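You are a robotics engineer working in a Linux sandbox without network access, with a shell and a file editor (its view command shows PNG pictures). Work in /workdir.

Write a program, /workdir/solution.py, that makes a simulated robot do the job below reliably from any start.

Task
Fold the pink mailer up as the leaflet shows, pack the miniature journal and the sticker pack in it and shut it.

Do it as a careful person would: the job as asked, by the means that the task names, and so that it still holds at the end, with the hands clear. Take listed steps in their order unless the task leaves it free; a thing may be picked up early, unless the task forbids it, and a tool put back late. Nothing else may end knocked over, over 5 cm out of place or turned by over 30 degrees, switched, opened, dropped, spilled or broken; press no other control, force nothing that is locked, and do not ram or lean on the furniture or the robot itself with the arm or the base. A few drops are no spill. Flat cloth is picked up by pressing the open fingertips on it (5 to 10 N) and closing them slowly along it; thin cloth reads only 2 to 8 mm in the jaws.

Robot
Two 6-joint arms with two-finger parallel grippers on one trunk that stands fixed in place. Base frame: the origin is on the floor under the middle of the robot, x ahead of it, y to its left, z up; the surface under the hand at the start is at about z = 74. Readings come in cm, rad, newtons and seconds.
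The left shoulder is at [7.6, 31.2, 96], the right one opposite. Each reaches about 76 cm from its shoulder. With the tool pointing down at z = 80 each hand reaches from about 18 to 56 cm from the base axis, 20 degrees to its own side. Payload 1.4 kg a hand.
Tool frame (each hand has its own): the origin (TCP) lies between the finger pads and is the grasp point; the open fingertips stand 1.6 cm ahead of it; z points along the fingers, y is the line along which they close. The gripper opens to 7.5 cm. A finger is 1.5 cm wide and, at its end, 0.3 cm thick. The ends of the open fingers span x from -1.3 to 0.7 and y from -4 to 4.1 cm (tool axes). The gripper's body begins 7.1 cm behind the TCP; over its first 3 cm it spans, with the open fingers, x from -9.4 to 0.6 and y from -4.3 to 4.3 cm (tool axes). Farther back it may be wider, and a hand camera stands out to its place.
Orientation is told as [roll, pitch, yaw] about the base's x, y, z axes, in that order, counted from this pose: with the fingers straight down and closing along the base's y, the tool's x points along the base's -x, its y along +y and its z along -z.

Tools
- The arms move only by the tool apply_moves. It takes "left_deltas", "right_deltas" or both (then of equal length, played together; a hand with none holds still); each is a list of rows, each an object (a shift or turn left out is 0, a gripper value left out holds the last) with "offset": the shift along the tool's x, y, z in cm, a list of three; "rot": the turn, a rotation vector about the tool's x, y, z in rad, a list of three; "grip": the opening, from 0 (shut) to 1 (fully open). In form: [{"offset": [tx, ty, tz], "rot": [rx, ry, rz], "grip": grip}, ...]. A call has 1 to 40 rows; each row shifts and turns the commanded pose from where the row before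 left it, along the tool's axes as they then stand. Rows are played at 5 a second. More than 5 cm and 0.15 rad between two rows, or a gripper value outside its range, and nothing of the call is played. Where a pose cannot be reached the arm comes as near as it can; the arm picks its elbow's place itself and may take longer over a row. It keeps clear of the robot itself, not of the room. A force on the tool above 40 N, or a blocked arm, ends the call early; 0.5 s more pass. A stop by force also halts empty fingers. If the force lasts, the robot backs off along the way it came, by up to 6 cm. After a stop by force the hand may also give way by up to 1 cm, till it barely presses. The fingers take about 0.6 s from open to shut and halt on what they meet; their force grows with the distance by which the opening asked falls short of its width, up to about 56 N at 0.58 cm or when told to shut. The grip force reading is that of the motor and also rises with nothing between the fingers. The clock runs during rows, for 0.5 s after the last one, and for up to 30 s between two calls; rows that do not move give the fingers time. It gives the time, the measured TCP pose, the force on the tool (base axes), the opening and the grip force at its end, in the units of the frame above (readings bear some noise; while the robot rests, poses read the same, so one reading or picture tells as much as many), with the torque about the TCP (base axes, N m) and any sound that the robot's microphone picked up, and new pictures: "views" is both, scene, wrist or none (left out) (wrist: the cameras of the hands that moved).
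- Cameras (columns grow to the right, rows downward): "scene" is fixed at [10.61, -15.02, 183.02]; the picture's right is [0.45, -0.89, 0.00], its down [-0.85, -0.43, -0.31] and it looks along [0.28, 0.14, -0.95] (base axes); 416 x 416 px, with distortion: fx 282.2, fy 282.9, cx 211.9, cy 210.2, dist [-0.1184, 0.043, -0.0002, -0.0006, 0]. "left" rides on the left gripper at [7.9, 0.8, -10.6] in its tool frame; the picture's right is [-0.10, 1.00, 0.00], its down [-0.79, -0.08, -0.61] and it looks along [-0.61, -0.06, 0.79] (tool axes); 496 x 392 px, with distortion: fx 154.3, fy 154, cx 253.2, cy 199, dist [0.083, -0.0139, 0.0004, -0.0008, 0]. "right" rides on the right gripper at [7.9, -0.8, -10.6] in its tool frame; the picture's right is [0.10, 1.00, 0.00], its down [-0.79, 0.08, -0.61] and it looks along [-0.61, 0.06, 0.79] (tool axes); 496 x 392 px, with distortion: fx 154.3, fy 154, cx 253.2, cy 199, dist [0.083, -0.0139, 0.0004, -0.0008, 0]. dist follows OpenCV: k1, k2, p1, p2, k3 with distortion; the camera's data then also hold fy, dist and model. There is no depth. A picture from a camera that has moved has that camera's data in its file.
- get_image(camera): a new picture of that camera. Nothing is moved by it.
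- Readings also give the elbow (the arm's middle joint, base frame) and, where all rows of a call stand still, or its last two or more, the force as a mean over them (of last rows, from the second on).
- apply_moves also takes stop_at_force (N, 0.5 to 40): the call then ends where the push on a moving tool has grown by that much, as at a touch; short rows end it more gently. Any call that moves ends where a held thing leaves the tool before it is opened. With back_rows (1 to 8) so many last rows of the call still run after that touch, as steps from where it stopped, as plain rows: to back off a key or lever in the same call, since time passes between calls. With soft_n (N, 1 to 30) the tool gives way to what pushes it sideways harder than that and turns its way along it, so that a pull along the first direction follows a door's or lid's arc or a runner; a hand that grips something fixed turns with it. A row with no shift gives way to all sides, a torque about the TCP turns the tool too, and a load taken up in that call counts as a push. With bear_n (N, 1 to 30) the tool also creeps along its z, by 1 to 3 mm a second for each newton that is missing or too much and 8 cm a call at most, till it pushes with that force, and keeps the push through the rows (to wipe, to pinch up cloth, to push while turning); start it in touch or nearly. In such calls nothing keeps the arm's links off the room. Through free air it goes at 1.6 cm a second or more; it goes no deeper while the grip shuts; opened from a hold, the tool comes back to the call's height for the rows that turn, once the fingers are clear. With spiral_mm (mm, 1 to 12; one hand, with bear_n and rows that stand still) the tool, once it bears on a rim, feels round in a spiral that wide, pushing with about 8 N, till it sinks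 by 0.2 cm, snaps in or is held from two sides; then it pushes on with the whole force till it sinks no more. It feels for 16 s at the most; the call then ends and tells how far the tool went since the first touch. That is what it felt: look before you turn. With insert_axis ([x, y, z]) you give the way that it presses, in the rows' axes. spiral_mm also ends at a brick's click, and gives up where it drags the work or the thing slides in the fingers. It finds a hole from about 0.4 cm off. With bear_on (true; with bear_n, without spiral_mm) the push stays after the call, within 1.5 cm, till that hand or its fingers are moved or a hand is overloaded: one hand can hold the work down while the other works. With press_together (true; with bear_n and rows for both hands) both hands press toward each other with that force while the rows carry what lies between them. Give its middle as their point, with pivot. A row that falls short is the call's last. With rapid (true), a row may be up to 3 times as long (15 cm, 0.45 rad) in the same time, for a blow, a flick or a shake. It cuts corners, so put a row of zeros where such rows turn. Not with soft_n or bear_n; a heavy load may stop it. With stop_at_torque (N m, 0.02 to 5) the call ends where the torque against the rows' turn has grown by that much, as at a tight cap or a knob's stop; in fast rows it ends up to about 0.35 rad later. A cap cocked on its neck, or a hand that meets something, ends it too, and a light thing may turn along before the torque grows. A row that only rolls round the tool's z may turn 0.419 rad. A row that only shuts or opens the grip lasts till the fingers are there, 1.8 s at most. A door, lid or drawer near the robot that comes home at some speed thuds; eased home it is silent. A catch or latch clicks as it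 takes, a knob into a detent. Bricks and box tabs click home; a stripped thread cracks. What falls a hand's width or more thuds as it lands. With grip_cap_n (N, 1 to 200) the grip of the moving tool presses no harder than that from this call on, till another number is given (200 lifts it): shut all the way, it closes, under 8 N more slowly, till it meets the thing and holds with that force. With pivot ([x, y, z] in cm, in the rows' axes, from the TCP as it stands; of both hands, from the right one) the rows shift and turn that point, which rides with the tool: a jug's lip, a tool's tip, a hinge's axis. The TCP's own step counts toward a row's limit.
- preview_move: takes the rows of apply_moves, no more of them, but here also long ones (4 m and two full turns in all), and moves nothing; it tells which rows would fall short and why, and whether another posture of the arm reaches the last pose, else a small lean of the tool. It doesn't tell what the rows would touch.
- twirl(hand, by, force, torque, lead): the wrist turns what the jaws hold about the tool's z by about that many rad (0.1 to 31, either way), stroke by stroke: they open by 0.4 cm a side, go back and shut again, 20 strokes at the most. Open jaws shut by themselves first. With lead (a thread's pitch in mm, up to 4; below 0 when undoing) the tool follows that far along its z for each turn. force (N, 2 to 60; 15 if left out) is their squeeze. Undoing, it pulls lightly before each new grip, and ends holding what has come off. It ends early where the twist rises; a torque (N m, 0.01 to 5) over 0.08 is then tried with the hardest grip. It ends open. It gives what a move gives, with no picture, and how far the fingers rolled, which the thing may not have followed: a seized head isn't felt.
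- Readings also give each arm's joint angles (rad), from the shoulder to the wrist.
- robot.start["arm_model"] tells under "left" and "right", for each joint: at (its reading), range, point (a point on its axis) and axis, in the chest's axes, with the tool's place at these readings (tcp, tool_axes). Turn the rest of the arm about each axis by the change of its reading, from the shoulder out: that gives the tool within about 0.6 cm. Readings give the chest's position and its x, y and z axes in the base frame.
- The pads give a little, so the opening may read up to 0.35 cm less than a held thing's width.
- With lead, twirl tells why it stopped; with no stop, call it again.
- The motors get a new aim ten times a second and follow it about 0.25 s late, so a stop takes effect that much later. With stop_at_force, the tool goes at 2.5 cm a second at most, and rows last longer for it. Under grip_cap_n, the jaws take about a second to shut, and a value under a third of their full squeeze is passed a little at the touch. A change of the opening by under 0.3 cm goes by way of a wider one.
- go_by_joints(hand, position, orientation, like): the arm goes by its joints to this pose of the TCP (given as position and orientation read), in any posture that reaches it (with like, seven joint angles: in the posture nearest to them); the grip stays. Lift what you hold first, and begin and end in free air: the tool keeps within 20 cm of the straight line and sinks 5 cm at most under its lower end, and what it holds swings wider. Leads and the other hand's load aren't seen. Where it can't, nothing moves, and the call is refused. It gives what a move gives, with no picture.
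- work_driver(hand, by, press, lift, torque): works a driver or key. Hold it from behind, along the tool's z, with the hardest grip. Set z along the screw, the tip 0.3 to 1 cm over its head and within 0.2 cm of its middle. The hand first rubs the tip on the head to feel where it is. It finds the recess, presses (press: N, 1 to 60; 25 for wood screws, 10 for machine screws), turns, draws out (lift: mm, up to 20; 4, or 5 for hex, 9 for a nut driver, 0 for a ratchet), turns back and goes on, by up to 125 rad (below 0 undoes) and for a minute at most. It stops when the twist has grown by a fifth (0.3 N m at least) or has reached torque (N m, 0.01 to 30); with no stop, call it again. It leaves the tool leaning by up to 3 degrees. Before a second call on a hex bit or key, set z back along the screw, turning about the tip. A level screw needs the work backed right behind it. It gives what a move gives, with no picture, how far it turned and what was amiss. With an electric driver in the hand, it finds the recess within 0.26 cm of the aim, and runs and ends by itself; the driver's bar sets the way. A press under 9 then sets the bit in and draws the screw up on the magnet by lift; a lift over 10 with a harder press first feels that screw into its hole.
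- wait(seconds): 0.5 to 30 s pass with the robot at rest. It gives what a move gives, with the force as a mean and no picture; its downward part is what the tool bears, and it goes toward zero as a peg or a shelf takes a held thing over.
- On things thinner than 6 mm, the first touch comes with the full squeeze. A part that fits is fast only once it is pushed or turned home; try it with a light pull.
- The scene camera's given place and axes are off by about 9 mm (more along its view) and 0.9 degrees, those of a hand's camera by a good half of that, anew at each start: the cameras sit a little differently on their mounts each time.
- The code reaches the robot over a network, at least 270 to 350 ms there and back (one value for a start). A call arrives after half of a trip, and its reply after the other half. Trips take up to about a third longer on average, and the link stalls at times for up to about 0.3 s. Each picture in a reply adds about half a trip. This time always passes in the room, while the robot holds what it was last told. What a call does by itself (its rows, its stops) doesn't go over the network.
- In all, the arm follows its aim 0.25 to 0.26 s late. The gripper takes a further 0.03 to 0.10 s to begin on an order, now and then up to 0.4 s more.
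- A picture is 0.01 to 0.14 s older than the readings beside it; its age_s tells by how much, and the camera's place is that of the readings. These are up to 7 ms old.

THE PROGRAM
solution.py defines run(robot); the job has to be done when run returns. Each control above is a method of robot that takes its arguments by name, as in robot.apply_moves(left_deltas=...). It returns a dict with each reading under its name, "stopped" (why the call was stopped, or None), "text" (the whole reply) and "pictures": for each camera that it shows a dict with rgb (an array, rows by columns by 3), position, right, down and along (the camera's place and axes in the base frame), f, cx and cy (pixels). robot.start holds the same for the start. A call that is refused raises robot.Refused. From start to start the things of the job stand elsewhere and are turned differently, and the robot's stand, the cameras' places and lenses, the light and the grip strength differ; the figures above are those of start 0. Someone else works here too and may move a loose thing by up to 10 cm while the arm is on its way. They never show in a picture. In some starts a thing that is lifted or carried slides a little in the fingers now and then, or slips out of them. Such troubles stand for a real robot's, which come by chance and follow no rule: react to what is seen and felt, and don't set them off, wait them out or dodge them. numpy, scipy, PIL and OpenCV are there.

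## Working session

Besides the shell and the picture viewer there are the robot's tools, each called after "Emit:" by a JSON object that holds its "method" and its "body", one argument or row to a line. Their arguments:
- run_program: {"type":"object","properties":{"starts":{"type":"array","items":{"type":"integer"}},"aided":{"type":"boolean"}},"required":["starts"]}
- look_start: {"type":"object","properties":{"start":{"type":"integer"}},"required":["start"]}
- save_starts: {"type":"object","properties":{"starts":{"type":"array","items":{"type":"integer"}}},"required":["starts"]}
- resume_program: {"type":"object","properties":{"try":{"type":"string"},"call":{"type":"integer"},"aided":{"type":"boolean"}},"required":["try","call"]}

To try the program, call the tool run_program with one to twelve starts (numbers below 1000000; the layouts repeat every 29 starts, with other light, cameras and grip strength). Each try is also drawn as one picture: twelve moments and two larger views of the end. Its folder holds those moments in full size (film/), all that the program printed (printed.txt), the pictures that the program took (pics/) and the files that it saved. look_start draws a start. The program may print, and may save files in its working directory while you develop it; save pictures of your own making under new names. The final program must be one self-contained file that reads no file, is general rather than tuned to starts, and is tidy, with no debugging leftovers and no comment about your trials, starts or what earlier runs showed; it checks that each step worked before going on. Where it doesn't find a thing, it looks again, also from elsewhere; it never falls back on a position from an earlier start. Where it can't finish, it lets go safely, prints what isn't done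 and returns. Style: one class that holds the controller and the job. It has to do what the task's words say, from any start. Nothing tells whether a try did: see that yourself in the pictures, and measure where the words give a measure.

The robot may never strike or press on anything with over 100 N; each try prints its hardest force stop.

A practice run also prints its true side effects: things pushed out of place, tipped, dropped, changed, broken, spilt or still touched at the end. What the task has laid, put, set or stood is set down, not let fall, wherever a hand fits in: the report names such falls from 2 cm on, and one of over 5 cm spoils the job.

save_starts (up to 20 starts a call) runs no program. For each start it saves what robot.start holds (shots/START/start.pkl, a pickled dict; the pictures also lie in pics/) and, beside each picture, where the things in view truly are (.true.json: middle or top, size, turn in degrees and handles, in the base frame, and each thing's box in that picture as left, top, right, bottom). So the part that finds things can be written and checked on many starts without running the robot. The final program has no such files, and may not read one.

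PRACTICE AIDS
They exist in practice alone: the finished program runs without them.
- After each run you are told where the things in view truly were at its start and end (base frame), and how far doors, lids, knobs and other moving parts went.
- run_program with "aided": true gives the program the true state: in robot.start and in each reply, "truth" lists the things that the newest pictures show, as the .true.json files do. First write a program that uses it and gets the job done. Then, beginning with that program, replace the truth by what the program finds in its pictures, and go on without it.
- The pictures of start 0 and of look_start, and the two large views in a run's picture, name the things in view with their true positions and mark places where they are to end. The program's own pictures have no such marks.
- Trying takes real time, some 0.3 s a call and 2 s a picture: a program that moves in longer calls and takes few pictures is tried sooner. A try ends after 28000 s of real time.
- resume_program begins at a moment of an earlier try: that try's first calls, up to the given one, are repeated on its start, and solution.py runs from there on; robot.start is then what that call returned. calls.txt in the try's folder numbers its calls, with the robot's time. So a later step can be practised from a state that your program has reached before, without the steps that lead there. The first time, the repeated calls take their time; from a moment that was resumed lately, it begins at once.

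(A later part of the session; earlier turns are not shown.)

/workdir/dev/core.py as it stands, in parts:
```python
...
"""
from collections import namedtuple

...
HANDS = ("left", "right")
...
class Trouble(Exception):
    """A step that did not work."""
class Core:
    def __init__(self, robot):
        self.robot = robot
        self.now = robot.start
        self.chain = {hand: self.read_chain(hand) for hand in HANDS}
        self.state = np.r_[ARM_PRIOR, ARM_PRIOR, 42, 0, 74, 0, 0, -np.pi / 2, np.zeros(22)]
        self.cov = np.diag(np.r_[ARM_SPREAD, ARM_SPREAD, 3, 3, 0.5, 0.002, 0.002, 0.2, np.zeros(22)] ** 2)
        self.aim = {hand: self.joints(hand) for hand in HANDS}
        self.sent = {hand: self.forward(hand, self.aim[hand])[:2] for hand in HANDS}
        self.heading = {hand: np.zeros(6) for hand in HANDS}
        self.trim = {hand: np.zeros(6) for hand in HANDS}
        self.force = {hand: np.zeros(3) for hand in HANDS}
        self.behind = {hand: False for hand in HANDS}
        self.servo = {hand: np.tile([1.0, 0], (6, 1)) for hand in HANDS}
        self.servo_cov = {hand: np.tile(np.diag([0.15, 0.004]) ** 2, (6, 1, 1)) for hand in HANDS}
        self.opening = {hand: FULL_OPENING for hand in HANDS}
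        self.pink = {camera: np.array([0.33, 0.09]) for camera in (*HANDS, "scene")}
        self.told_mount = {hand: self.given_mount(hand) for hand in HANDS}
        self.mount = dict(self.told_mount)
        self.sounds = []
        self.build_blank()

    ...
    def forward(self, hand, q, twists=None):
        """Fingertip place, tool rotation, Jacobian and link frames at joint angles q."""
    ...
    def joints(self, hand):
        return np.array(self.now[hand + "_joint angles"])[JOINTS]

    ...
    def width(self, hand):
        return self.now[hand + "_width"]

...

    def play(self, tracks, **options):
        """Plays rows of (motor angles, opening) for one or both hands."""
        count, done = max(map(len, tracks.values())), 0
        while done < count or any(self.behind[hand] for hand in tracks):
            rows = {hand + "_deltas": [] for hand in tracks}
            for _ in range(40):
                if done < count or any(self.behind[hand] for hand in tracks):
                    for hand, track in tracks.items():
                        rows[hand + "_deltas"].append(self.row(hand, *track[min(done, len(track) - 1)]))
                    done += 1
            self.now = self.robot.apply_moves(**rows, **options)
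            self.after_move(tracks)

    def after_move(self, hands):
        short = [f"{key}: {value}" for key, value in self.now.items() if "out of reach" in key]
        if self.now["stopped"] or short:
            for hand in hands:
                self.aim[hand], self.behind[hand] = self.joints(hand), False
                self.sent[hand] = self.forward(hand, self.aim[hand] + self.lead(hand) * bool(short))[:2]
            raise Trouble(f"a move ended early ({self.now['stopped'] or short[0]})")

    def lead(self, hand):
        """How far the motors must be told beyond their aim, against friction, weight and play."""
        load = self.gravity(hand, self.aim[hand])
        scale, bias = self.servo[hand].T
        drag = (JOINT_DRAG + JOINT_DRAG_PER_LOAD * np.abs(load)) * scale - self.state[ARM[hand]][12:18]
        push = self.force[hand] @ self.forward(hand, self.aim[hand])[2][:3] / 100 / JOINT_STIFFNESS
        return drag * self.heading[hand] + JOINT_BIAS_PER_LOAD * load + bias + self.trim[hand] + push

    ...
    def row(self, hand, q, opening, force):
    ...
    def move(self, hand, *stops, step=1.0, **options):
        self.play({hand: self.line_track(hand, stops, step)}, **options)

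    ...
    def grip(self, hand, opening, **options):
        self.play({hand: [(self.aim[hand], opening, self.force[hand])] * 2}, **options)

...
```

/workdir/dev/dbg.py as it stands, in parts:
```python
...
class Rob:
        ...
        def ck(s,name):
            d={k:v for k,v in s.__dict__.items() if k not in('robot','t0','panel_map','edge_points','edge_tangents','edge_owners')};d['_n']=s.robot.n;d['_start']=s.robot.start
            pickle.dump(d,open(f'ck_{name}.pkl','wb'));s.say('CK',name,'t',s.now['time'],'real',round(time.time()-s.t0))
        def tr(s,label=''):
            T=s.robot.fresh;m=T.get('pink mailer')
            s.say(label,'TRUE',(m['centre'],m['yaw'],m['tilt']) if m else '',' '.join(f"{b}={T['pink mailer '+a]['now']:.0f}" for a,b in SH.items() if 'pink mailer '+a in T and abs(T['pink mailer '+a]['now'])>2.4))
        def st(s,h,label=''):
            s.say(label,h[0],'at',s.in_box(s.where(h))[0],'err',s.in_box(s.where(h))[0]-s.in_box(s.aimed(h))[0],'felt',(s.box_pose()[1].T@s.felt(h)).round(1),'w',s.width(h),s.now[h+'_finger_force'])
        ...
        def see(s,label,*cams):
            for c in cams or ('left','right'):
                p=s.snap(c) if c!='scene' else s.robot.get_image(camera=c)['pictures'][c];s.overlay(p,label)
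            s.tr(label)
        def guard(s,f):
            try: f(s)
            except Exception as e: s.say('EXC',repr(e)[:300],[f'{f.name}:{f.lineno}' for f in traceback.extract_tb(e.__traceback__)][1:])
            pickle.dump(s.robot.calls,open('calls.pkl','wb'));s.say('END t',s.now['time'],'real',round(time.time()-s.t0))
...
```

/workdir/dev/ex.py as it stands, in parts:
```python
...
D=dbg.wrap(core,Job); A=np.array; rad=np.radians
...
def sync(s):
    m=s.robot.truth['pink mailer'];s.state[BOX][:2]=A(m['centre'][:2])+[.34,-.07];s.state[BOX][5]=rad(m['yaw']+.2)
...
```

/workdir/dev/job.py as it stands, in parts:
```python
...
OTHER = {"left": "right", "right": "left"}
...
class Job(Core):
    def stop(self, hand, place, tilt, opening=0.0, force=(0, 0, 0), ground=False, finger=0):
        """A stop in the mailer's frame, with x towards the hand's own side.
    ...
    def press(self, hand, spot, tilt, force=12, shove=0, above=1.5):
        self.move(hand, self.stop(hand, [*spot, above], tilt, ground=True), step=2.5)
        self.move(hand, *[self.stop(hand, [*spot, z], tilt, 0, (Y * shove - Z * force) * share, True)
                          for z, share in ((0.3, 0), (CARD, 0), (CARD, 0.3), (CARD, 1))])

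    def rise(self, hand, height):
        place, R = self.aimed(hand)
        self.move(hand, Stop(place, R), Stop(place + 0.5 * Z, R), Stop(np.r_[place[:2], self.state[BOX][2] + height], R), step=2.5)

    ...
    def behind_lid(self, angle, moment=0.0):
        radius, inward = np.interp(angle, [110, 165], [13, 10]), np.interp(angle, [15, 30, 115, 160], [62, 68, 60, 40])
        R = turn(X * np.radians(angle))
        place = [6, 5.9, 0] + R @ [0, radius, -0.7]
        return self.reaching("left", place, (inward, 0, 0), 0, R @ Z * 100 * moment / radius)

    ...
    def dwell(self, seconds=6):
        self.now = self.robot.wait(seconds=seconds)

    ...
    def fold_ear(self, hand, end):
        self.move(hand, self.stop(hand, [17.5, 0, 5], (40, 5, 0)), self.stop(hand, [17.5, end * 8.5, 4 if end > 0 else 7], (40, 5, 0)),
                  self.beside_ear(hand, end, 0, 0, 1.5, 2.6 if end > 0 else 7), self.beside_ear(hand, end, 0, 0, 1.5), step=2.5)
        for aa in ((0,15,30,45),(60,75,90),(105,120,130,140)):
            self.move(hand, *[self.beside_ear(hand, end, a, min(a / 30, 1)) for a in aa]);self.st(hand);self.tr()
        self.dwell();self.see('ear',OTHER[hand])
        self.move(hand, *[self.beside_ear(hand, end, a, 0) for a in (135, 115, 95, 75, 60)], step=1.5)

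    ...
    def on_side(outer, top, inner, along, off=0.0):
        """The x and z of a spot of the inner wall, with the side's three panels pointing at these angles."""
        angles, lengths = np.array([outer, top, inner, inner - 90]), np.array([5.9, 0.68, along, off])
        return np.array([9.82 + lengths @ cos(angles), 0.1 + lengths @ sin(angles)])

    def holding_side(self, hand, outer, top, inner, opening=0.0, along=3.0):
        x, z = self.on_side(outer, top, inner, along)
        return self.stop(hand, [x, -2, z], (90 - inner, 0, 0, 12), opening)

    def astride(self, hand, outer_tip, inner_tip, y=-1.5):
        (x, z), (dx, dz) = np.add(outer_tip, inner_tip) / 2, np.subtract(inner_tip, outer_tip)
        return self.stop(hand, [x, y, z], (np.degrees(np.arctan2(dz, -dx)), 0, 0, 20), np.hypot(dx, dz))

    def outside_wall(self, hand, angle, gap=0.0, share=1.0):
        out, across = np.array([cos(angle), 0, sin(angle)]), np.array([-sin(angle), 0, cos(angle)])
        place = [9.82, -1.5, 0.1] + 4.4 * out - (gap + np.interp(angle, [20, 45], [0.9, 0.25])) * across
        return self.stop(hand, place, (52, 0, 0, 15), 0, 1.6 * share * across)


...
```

```bash
cd /workdir && python3 - <<'E'
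s=open('dev/core.py').read()
a=s.index("    def play(");b=s.index("    def lead(")
s=s[:a]+'''    def play(self, tracks, **options):
        """Plays rows of (motor angles, opening, force) for one or both hands."""
        count, done = max(map(len, tracks.values())), 0
        while done < count or any(self.behind[hand] for hand in tracks):
            rows, first = {hand + "_deltas": [] for hand in tracks}, done
            for _ in range(40):
                if done < count or any(self.behind[hand] for hand in tracks):
                    for hand, track in tracks.items():
                        rows[hand + "_deltas"].append(self.row(hand, *track[min(done, len(track) - 1)]))
                    done += 1
            self.now = self.robot.apply_moves(**rows, **options)
            reason = self.now["stopped"] or "".join(f"{key}: {value}" for key, value in self.now.items() if "out of reach" in key)
            if reason:
                for hand in tracks:
                    self.aim[hand], self.behind[hand] = self.joints(hand), False
                    self.sent[hand] = self.forward(hand, self.aim[hand] + self.lead(hand) * (not self.now["stopped"]))[:2]
                if "left the tool" not in reason or self.carrying:
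                    raise Trouble(f"a move ended early ({reason})")
                done = min(first + int(re.search(r"row (\\d+)", reason)[1]), count - 1)

'''+s[b:]
s=s.replace("from collections import namedtuple","import re\nfrom collections import namedtuple").replace("self.sounds = []","self.sounds, self.carrying = [], False")
open('dev/core.py','w').write(s)
s=open('dev/job.py').read()
s=s.replace("(105,120,130,140)","(105,120,130)").replace("self.dwell();self.see('ear',OTHER[hand])","self.dwell()").replace("(135, 115, 95, 75, 60)","(125, 110, 95, 75, 60)")
s=s.replace('''    def astride(''','''    def pinch_side(self, hand, y):
        def at(x, z, opening):
            return self.stop(hand, [x, y, z], (55, 0, 0, 12), opening, finger=1)

        self.move(hand, at(25, 5, 3.5), step=2.5)
        self.move(hand, at(23.5, 0.6, 3.5), at(20.1, 0.6, 3.5), at(19.4, 2, 3.5), at(18.9, 2.8, 1.5), at(18.9, 2.8, 0))
        self.grip(hand, 0);self.st(hand);self.tr()
        return self.width(hand) > 0.08

    def crease_side(self, hand):
        assert self.pinch_side(hand, -2)
        self.move(hand, *[self.holding_side(hand, *k) for k in ((5, 35, 55), (4, 32, 80), (3, 30, 100), (3, 28, 122))])
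        self.dwell();self.st(hand);self.tr()
        self.move(hand, *[self.holding_side(hand, *k) for k in ((15, 38, 120), (30, 52, 120), (48, 70, 122))])
        self.dwell(3);self.st(hand);self.tr()
        self.move(hand, self.holding_side(hand, 30, 52, 107), self.holding_side(hand, 27, 49, 103, 3), self.holding_side(hand, 27, 49, 103, 3, 7.5));self.tr()

    def stand_walls(self, hand):
        def at(y, z, tilt, x=7.5):
            return self.stop(hand, [x, y, z], tilt)

        self.move(hand, at(-9, 9, (35, 5, -50), 10), at(-9, 4.6, (35, 5, -50)), step=2.5)
        self.move(hand, at(-6.2, 4.6, (35, 5, -50)));self.st(hand);self.tr()
        self.move(hand, at(-8.5, 5, (35, 5, -50)), at(-8.5, 10, (35, 5, -50), 10), at(-3, 13, (55, 0, 0), 18), at(12, 13, (60, 0, 0), 18), self.behind_lid(58), step=2.5)
        self.move(hand, self.behind_lid(75), self.behind_lid(93));self.st(hand);self.tr()
        self.move(hand, self.behind_lid(70), at(11, 13, (60, 0, 0), 18), at(0, 13, (55, 0, 0), 19), step=2.5);self.tr()

    def roll_side(self, hand):
        self.move(hand, self.stop(hand, [19, -1.5, 5], (52, 0, 0, 15)), self.stop(hand, [17.5, -1.5, 1], (52, 0, 0, 15)), step=2.5)
        self.move(hand, *[self.outside_wall(hand, a, 0, min((a - 20) / 30, 1)) for a in (22, 35, 50, 65, 78, 87)])
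        self.dwell();self.st(hand);self.tr()
        self.move(hand, self.outside_wall(hand, 70, 0, 0), self.outside_wall(hand, 50, 0, 0), self.stop(hand, [17.5, -1.5, 3.5], (52, 0, 0, 15)),
                  self.astride(hand, (17.5, 4), (14.5, 8)));self.see('a',hand)
        for o, t, i, tip in ((70, 95, 155, (11.9, 4.2)), (87, 112, 180, (10.3, 3.6)), (88, 120, 210, (10.2, 3.3)), (89, 135, 240, (10.1, 3)), (90, 170, 268, (10, 2.6))):
            self.move(hand, self.astride(hand, tip, self.on_side(o, t, i, 3.5, 0.2)), step=0.5);self.st(hand,i);self.see('r',hand)
        self.grip(hand, 0);self.st(hand);self.see('sq',hand)
        self.grip(hand, 2.5);self.tr()

    def astride(''')
open('dev/job.py','w').write(s)
E
cat > solution.py <<'E'
import sys; sys.path.insert(0,'/workdir/dev')
from ex import *
def exp(s):
    for h in HANDS[::-1]:
        o=OTHER[h];s.press(o,[4,-2],(22,18,0),16,above=8)
        s.fold_ear(h,-1);s.tr();s.fold_ear(h,1);s.move(h,s.stop(h,[17,0,7],(45,10,0)),step=2.5)
        if h=='right': s.rise(o,9);s.move(o,s.stop(o,[17,-2,9],(35,10,0)),step=2.5)
        s.tr();sync(s);s.ck('ears'+h)
    s.crease_side(h);s.ck('creased');s.stand_walls(h);s.ck('stood');s.roll_side(h);s.ck('sq')
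    s.rise(h,9);s.rise('right',9);s.see('rolled');s.ck('rolled')
def run(robot): D(robot,'/workdir/runs/044_start1/ck_back.pkl').guard(exp)
E
```

```text
(no output)
```

Emit:
{"method": "resume_program", "body": {
  "try": "044_start1",
  "call": 172,
  "aided": true
}}

```text
start 1: the program ran to its end; ended at 616 s after 67 calls; force stops 0; side effects: none; picture: runs/047_start1/film.png
truly, at the start (base frame, cm): pink mailer middle [37.6, -0.7, 74.1], turned -84.0 degrees; miniature journal middle [31.5, 42.5, 74.9], turned 28.0 degrees; pink mailer inside top [38.0, -0.7, 74.3], turned -84.0 degrees; sticker pack middle [26.7, -28.2, 74.8], turned 44.0 degrees; pink mailer right front ear middle [30.2, -13.7, 74.1], turned to -0.0 degrees (shut 90.0, open 0.0); pink mailer left inner wall middle [35.6, 18.5, 74.1], turned to 0.0 degrees (shut 90.0, open 0.0); pink mailer left wall top middle [35.9, 15.3, 74.1], turned to 0.0 degrees (shut 90.0, open 0.0); pink mailer left outer wall middle [36.2, 12.0, 74.1], turned to -0.0 degrees (shut 90.0, open 0.0); pink mailer right outer wall middle [38.9, -13.4, 74.1], turned to -0.0 degrees (shut 90.0, open 0.0); pink mailer right wall top middle [39.2, -16.7, 74.1], turned to 0.0 degrees (shut 90.0, open 0.0); pink mailer right inner wall middle [39.6, -19.9, 74.1], turned to 0.0 degrees (shut 90.0, open 0.0); pink mailer left front ear middle [27.6, 10.4, 74.1], turned to -0.0 degrees (shut 90.0, open 0.0); pink mailer left back ear middle [45.0, 12.2, 74.1], turned to 0.0 degrees (shut 90.0, open 0.0); pink mailer front wall middle [28.8, -1.6, 74.1], turned to 0.0 degrees (shut 90.0, open 0.0); pink mailer right back ear middle [47.5, -11.8, 74.1], turned to 0.0 degrees (shut 90.0, open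 0.0); pink mailer left lid wing middle [54.0, 11.9, 74.1], turned to 0.0 degrees (shut 90.0, open 0.0)
truly, at the end (base frame, cm): pink mailer middle [38.0, 0.4, 74.1], turned -83.0 degrees; miniature journal middle [31.5, 42.5, 74.9], turned 28.0 degrees; pink mailer inside top [38.4, 0.5, 74.3], turned -83.0 degrees; sticker pack middle [26.7, -28.2, 74.8], turned 44.0 degrees; pink mailer left inner wall middle [36.7, 10.9, 80.5], turned to 65.2 degrees (shut 90.0, open 0.0); pink mailer left wall top middle [36.3, 13.7, 79.2], turned to 43.1 degrees (shut 90.0, open 0.0); pink mailer left front ear middle [32.8, 9.9, 77.4], turned to 78.0 degrees (shut 90.0, open 0.0); pink mailer left outer wall middle [36.5, 11.9, 76.5], turned to 52.9 degrees (shut 90.0, open 0.0); pink mailer right front ear middle [35.3, -10.0, 77.4], turned to 78.3 degrees (shut 90.0, open 0.0); pink mailer front wall middle [31.5, -0.4, 77.0], turned to 77.8 degrees (shut 90.0, open 0.0); pink mailer left back ear middle [40.7, 10.8, 77.5], turned to 80.3 degrees (shut 90.0, open 0.0); pink mailer left lid wing middle [44.3, 12.1, 85.8], turned to 17.7 degrees (shut 90.0, open 0.0); pink mailer right back ear middle [43.2, -9.0, 77.5], turned to 79.3 degrees (shut 90.0, open 0.0); pink mailer lid middle [46.3, 1.5, 85.5], turned to -0.3 degrees (shut 90.0, open 0.0); pink mailer back wall middle [44.5, 1.2, 77.0], turned to 77.7 degrees (shut 90.0, open 0.0); pink mailer right lid wing middle [47.7, -9.3, 85.6], turned to 0.4 degrees (shut 90.0, open 0.0)
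truly, parts that move: pink mailer right front ear turns from 90 (shut) to 0 (open) degrees: -0 at the start, -0.8 to 136.5 on the way, 78.3 at the end; pink mailer left inner wall turns from 90 (shut) to 0 (open) degrees: 0 at the start, 0 to 115.1 on the way, 65.2 at the end; pink mailer left wall top turns from 90 (shut) to 0 (open) degrees: 0 at the start, 0 to 109.2 on the way, 43.1 at the end; pink mailer left outer wall turns from 90 (shut) to 0 (open) degrees: -0 at the start, -0 to 95.1 on the way, 52.9 at the end; pink mailer right outer wall turns from 90 (shut) to 0 (open) degrees: -0 at the start, -0.1 to 2.3 on the way, 0.1 at the end; pink mailer right wall top turns from 90 (shut) to 0 (open) degrees: 0 at the start, 0 to 1.2 on the way, 0.9 at the end; pink mailer right inner wall turns from 90 (shut) to 0 (open) degrees: 0 at the start, 0 to 0 on the way, -0 at the end; pink mailer left front ear turns from 90 (shut) to 0 (open) degrees: -0 at the start, -0.8 to 134.6 on the way, 78 at the end
```

```bash
cd /workdir && dev/L; dev/V 5 .38 ''
```

```text
/workdir/runs/047_start1
[176]  r at [12.51 -3.75  2.55] err [-0.07 -0.31 -0.04] felt [-0.8  1.2 -0.1] w 0.0 43.7
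[176]  TRUE ([37.4, 0.5, 74.1], -80.0, 0) F=85 B=78 Lt=16 Rfe=47
[177]  r at [ 9.63 -2.15  2.73] err [-0.35 -0.1   0.13] felt [-0.1  0.   0.2] w 0.0 44.0
[177]  TRUE ([37.4, 0.5, 74.1], -80.0, 0) F=83 B=78 Lt=16 Rfe=99
[178]  r at [ 6.98 -3.01  2.81] err [-0.37 -0.42  0.21] felt [-0.4 -0.2 -0.8] w 0.0 43.4
[178]  TRUE ([37.4, 0.5, 74.1], -80.0, 0) F=78 B=78 Lt=16 Rfe=136
[180]  TRUE ([37.4, 0.5, 74.1], -80.0, 0) F=78 B=78 Lt=16 Rfe=79
[182]  r at [12.64  3.01  2.56] err [-0.13 -0.64 -0.04] felt [-0.8  0.2  0.1] w 0.0 43.2
[182]  TRUE ([37.4, 0.5, 74.1], -80.0, 0) F=78 B=84 Lt=16 Rfe=78 Rbe=55
[183]  r at [9.24 1.32 2.54] err [-0.45 -0.74 -0.06] felt [-0.9  1.4 -0.7] w 0.0 43.7
[183]  TRUE ([37.4, 0.5, 74.1], -80.0, 0) F=78 B=78 Lt=16 Rfe=78 Rbe=102
[184]  r at [6.68 2.98 3.02] err [-0.51  0.25  0.42] felt [-0.3  1.  -0.8] w 0.0 43.8
[184]  TRUE ([37.4, 0.5, 74.1], -80.0, 0) F=78 B=67 Lt=16 Rfe=78 Rbe=136
[189]  TRUE ([37.4, 0.5, 74.1], -80.0, 0) Lt=16 Lw=18 Rfe=78 Rbe=80
[189] CK earsright t 481.1 real 34
[193]  l at [-12.56  -3.56   2.75] err [ 0.01 -0.12  0.15] felt [ 2.5  1.3 -2.5] w 0.0 43.1
[193]  TRUE ([37.4, 0.5, 74.1], -80.0, 0) F=84 B=65 Lfe=47 Lt=16 Rfe=78 Rbe=80
[194]  l at [-9.87 -2.12  2.7 ] err [ 0.11 -0.07  0.1 ] felt [ 1.6  0.3 -0.9] w 0.0 43.7
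[194]  TRUE ([37.4, 0.5, 74.1], -80.0, 0) F=84 B=65 Lfe=96 Lt=16 Lw=18 Rfe=78 Rbe=80
[195]  l at [-6.94 -2.83  2.93] err [ 0.4  -0.24  0.33] felt [ 0.7 -0.2 -1.3] w 0.0 44.0
[195]  TRUE ([37.4, 0.5, 74.1], -80.0, 0) F=78 B=65 Lfe=135 Lt=16 Rfe=78 Rbe=80
[197]  TRUE ([37.4, 0.5, 74.1], -80.0, 0) F=78 B=65 Lfe=78 Lt=16 Rfe=78 Rbe=80
[199]  l at [-12.69   3.01   2.7 ] err [ 0.08 -0.64  0.1 ] felt [ 1.5  0.4 -0.8] w 0.0 43.6
[199]  TRUE ([37.4, 0.6, 74.1], -80.0, 0) F=78 B=83 Lfe=78 Lbe=57 Lt=16 Lw=18 Rfe=78 Rbe=80
[200]  l at [-9.24  1.64  2.75] err [ 0.45 -0.41  0.15] felt [ 0.6  1.  -0.6] w 0.0 43.7
[200]  TRUE ([37.4, 0.6, 74.1], -80.0, 0) F=78 B=76 Lfe=78 Lbe=101 Lt=16 Lw=18 Rfe=78 Rbe=80
[201]  l at [-6.41  3.11  3.34] err [0.78 0.38 0.74] felt [ 0.3  0.8 -1.2] w 0.0 44.2
[201]  TRUE ([37.4, 0.6, 74.1], -80.0, 0) F=78 B=67 Lfe=78 Lbe=137 Lt=16 Lw=18 Rfe=78 Rbe=80
[204]  TRUE ([37.4, 0.6, 74.1], -80.0, 0) F=78 B=67 Lfe=78 Lbe=80 Lt=16 Lw=18 Rfe=78 Rbe=80
[204] CK earsleft t 530.3 real 66
[207]  l at [-18.8   -2.13   2.66] err [ 0.1  -0.13 -0.14] felt [-1.9 -0.2  1.3] w 0.2 57.3
[207]  TRUE ([37.4, 0.6, 74.1], -80.0, 0) F=78 B=67 Lfe=78 Lbe=80 Lo=9 Lt=21 Li=4 Rfe=78 Rbe=80
[209]  l at [-14.17  -2.14   3.32] err [ 0.55 -0.14  0.04] felt [-1.4  0.5 -1.1] w 0.2 57.3
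[209]  TRUE ([37.5, 0.6, 74.1], -81.0, 0) F=78 B=67 Lfe=78 Lbe=80 Lt=109 Li=11 Lw=18 Rfe=78 Rbe=80
[210] TEXT the left forearm leant on something, up to 7 N
[211] TEXT the left forearm leant on something, up to 7 N
[211]  l at [-12.66  -2.12   7.01] err [-0.25 -0.13 -0.66] felt [ 1.5 -0.   4.2] w 0.21 56.9
[211]  TRUE ([37.5, 0.6, 74.1], -81.0, 0) F=78 B=67 Lfe=78 Lbe=80 Lo=39 Lt=78 Li=4 Lw=18 Rfe=78 Rbe=80
[212] TEXT the left forearm leant on something, up to 6 N
[212]  TRUE ([37.5, 0.7, 74.1], -81.0, 0) F=78 B=67 Lfe=78 Lbe=80 Lo=18 Lt=63 Lw=18 Rfe=78 Rbe=80
[212] CK creased t 558.0 real 91
[214]  l at [-7.57 -7.95  4.68] err [-0.07 -1.75  0.08] felt [ 0.2  2.6 -1.6] w 0.0 44.1
[214]  TRUE ([38.0, 0.6, 74.1], -83.0, 0) F=78 B=67 Lfe=78 Lbe=80 Lt=95 Li=5 Rfe=78 Rbe=79
[216]  l at [-6.4   7.62 12.7 ] err [-0.4   1.7  -0.32] felt [ 0.9 -3.2  0.1] w 0.0 43.6
[216]  TRUE ([37.9, 0.7, 74.1], -82.0, 0) F=78 B=90 tuck=-3 Lbe=80 Lw=18 Rfe=78 Rbe=79
[217]  TRUE ([37.9, 0.7, 74.1], -82.0, 0) F=78 B=78 Lfe=78 Lt=63 Lw=18 Rfe=78 Rbe=79
[217] CK stood t 577.1 real 105
[220]  l at [-10.59  -1.71   4.17] err [-0.29 -0.21 -0.31] felt [2.6 0.2 0.4] w 0.0 43.7
[220]  TRUE ([38.0, 0.4, 74.1], -83.0, 0) F=77 B=76 Lfe=90 Lbe=91 Lo=87 Lt=59 Lw=18 Rfe=78 Rbe=79
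[222] a TRUE ([38.0, 0.4, 74.1], -83.0, 0) F=77 B=76 Lfe=78 Lbe=80 Lo=49 Lt=59 Lw=18 Rfe=78 Rbe=79
[223] 155 l at [-10.34  -1.56   6.29] err [-0.04 -0.06  0.2 ] felt [ 2.2  0.6 -2.4] w 5.01 0.0
[224] r TRUE ([38.0, 0.4, 74.1], -83.0, 0) F=77 B=75 Lfe=84 Lbe=83 Lo=70 Lt=74 Lw=18 Rfe=78 Rbe=79
[225] 180 l at [-8.33 -1.45  5.65] err [0.01 0.04 0.44] felt [ 3.8  1.3 -5.2] w 5.03 1.1
[226] r TRUE ([38.0, 0.4, 74.1], -83.0, 0) F=77 B=75 Lfe=99 Lbe=104 Lo=90 Lt=71 Li=5 Lw=18 Rfe=78 Rbe=79
[227] 210 l at [-7.96 -1.33  5.24] err [0.42 0.16 1.08] felt [  4.6   2.8 -11.2] w 3.96 8.8
[228] r TRUE ([38.0, 0.4, 74.1], -83.0, 0) F=77 B=77 Lfe=117 Lbe=113 Lo=95 Lt=56 Li=39 Lw=18 Rfe=78 Rbe=79
[229] 240 l at [-8.31 -1.2   5.39] err [0.5  0.3  2.11] felt [  5.2   4.3 -18.3] w 2.73 10.9
[230] r TRUE ([38.0, 0.4, 74.1], -83.0, 0) F=75 B=76 Lfe=102 Lbe=103 Lo=93 Lt=21 Li=98 Lw=18 Rfe=78 Rbe=79
[231] 268 l at [-8.92 -1.27  5.04] err [0.49 0.22 2.43] felt [  2.4   4.  -17.8] w 1.81 51.1
[232] r TRUE ([38.0, 0.4, 74.1], -83.0, 0) F=76 B=76 Lfe=89 Lbe=89 Lo=90 Lt=28 Li=114 Lw=18 Rfe=78 Rbe=79
[233]  l at [-8.92 -1.23  5.09] err [0.49 0.27 2.47] felt [  2.7   4.  -18.4] w 1.76 47.4
[234] sq TRUE ([38.0, 0.4, 74.1], -83.0, 0) F=76 B=77 Lfe=89 Lbe=89 Lo=90 Lt=30 Li=115 Lw=18 Rfe=78 Rbe=79
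[235]  TRUE ([38.0, 0.4, 74.1], -83.0, 0) F=77 B=78 Lfe=89 Lbe=89 Lo=89 Lt=40 Li=107 Lw=18 Rfe=78 Rbe=79
[235] CK sq t 611.1 real 134
[239] rolled TRUE ([38.0, 0.4, 74.1], -83.0, 0) F=78 B=78 Lfe=78 Lbe=80 Lo=53 Lt=43 Li=65 Lw=18 Rfe=78 Rbe=79
[239] CK rolled t 615.2 real 138
[239] END t 615.2 real 138
```

View /workdir/view/a.png

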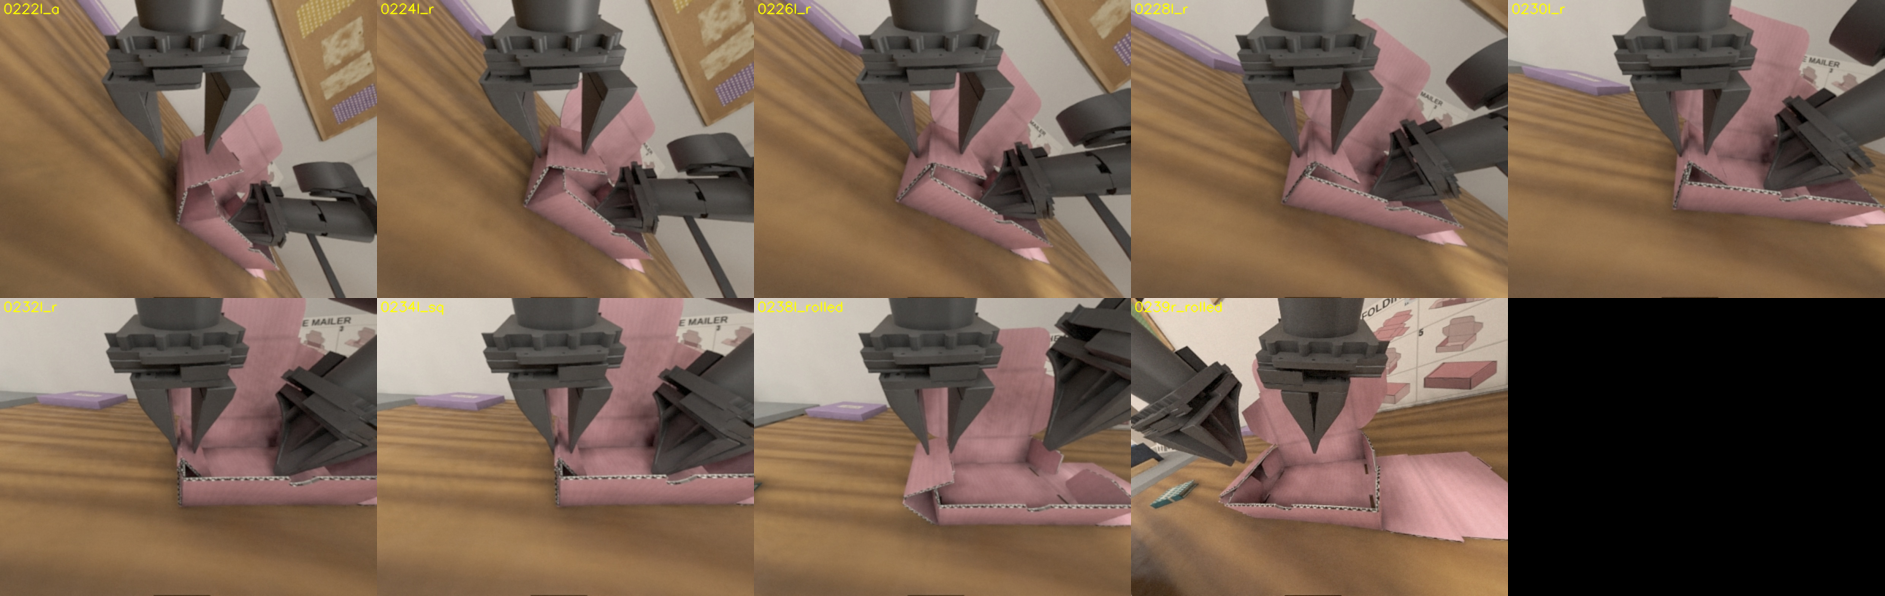

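```bash
cd /workdir; wc dev/*.py; cat dev/core.py
```

```text
   19    60  1265 dev/an1.py
   16    71  1422 dev/an2.py
    7    20   399 dev/an3.py
    8    30   591 dev/an4.py
   47   124  3320 dev/cal1.py
   27   101  1728 dev/cal2.py
   43   169  2773 dev/cal3.py
  583  3902 32610 dev/core.py
   66   230  4421 dev/dbg.py
   33   103  1999 dev/ex.py
   20    75  1167 dev/fing.py
   33    85  2284 dev/fing2.py
   22    78  1097 dev/geom.py
  188  1412 10899 dev/job.py
   65   223  3679 dev/lib0.py
   16    59   718 dev/mont.py
   41   130  3545 dev/mosaic.py
   62   208  4223 dev/off.py
   20    67  1194 dev/rebuild.py
    9    39   548 dev/showmos.py
   11    36   541 dev/summ.py
   12    36   680 dev/tops.py
 1348  7258 81103 total
"""Folds the pink roll-end mailer, packs the journal and the sticker pack, and shuts it.

Lengths are in cm. The mailer's frame has its origin on the table under the middle of the
floor panel, x towards its right wall, y towards its lid and z up. A hand's pose is the
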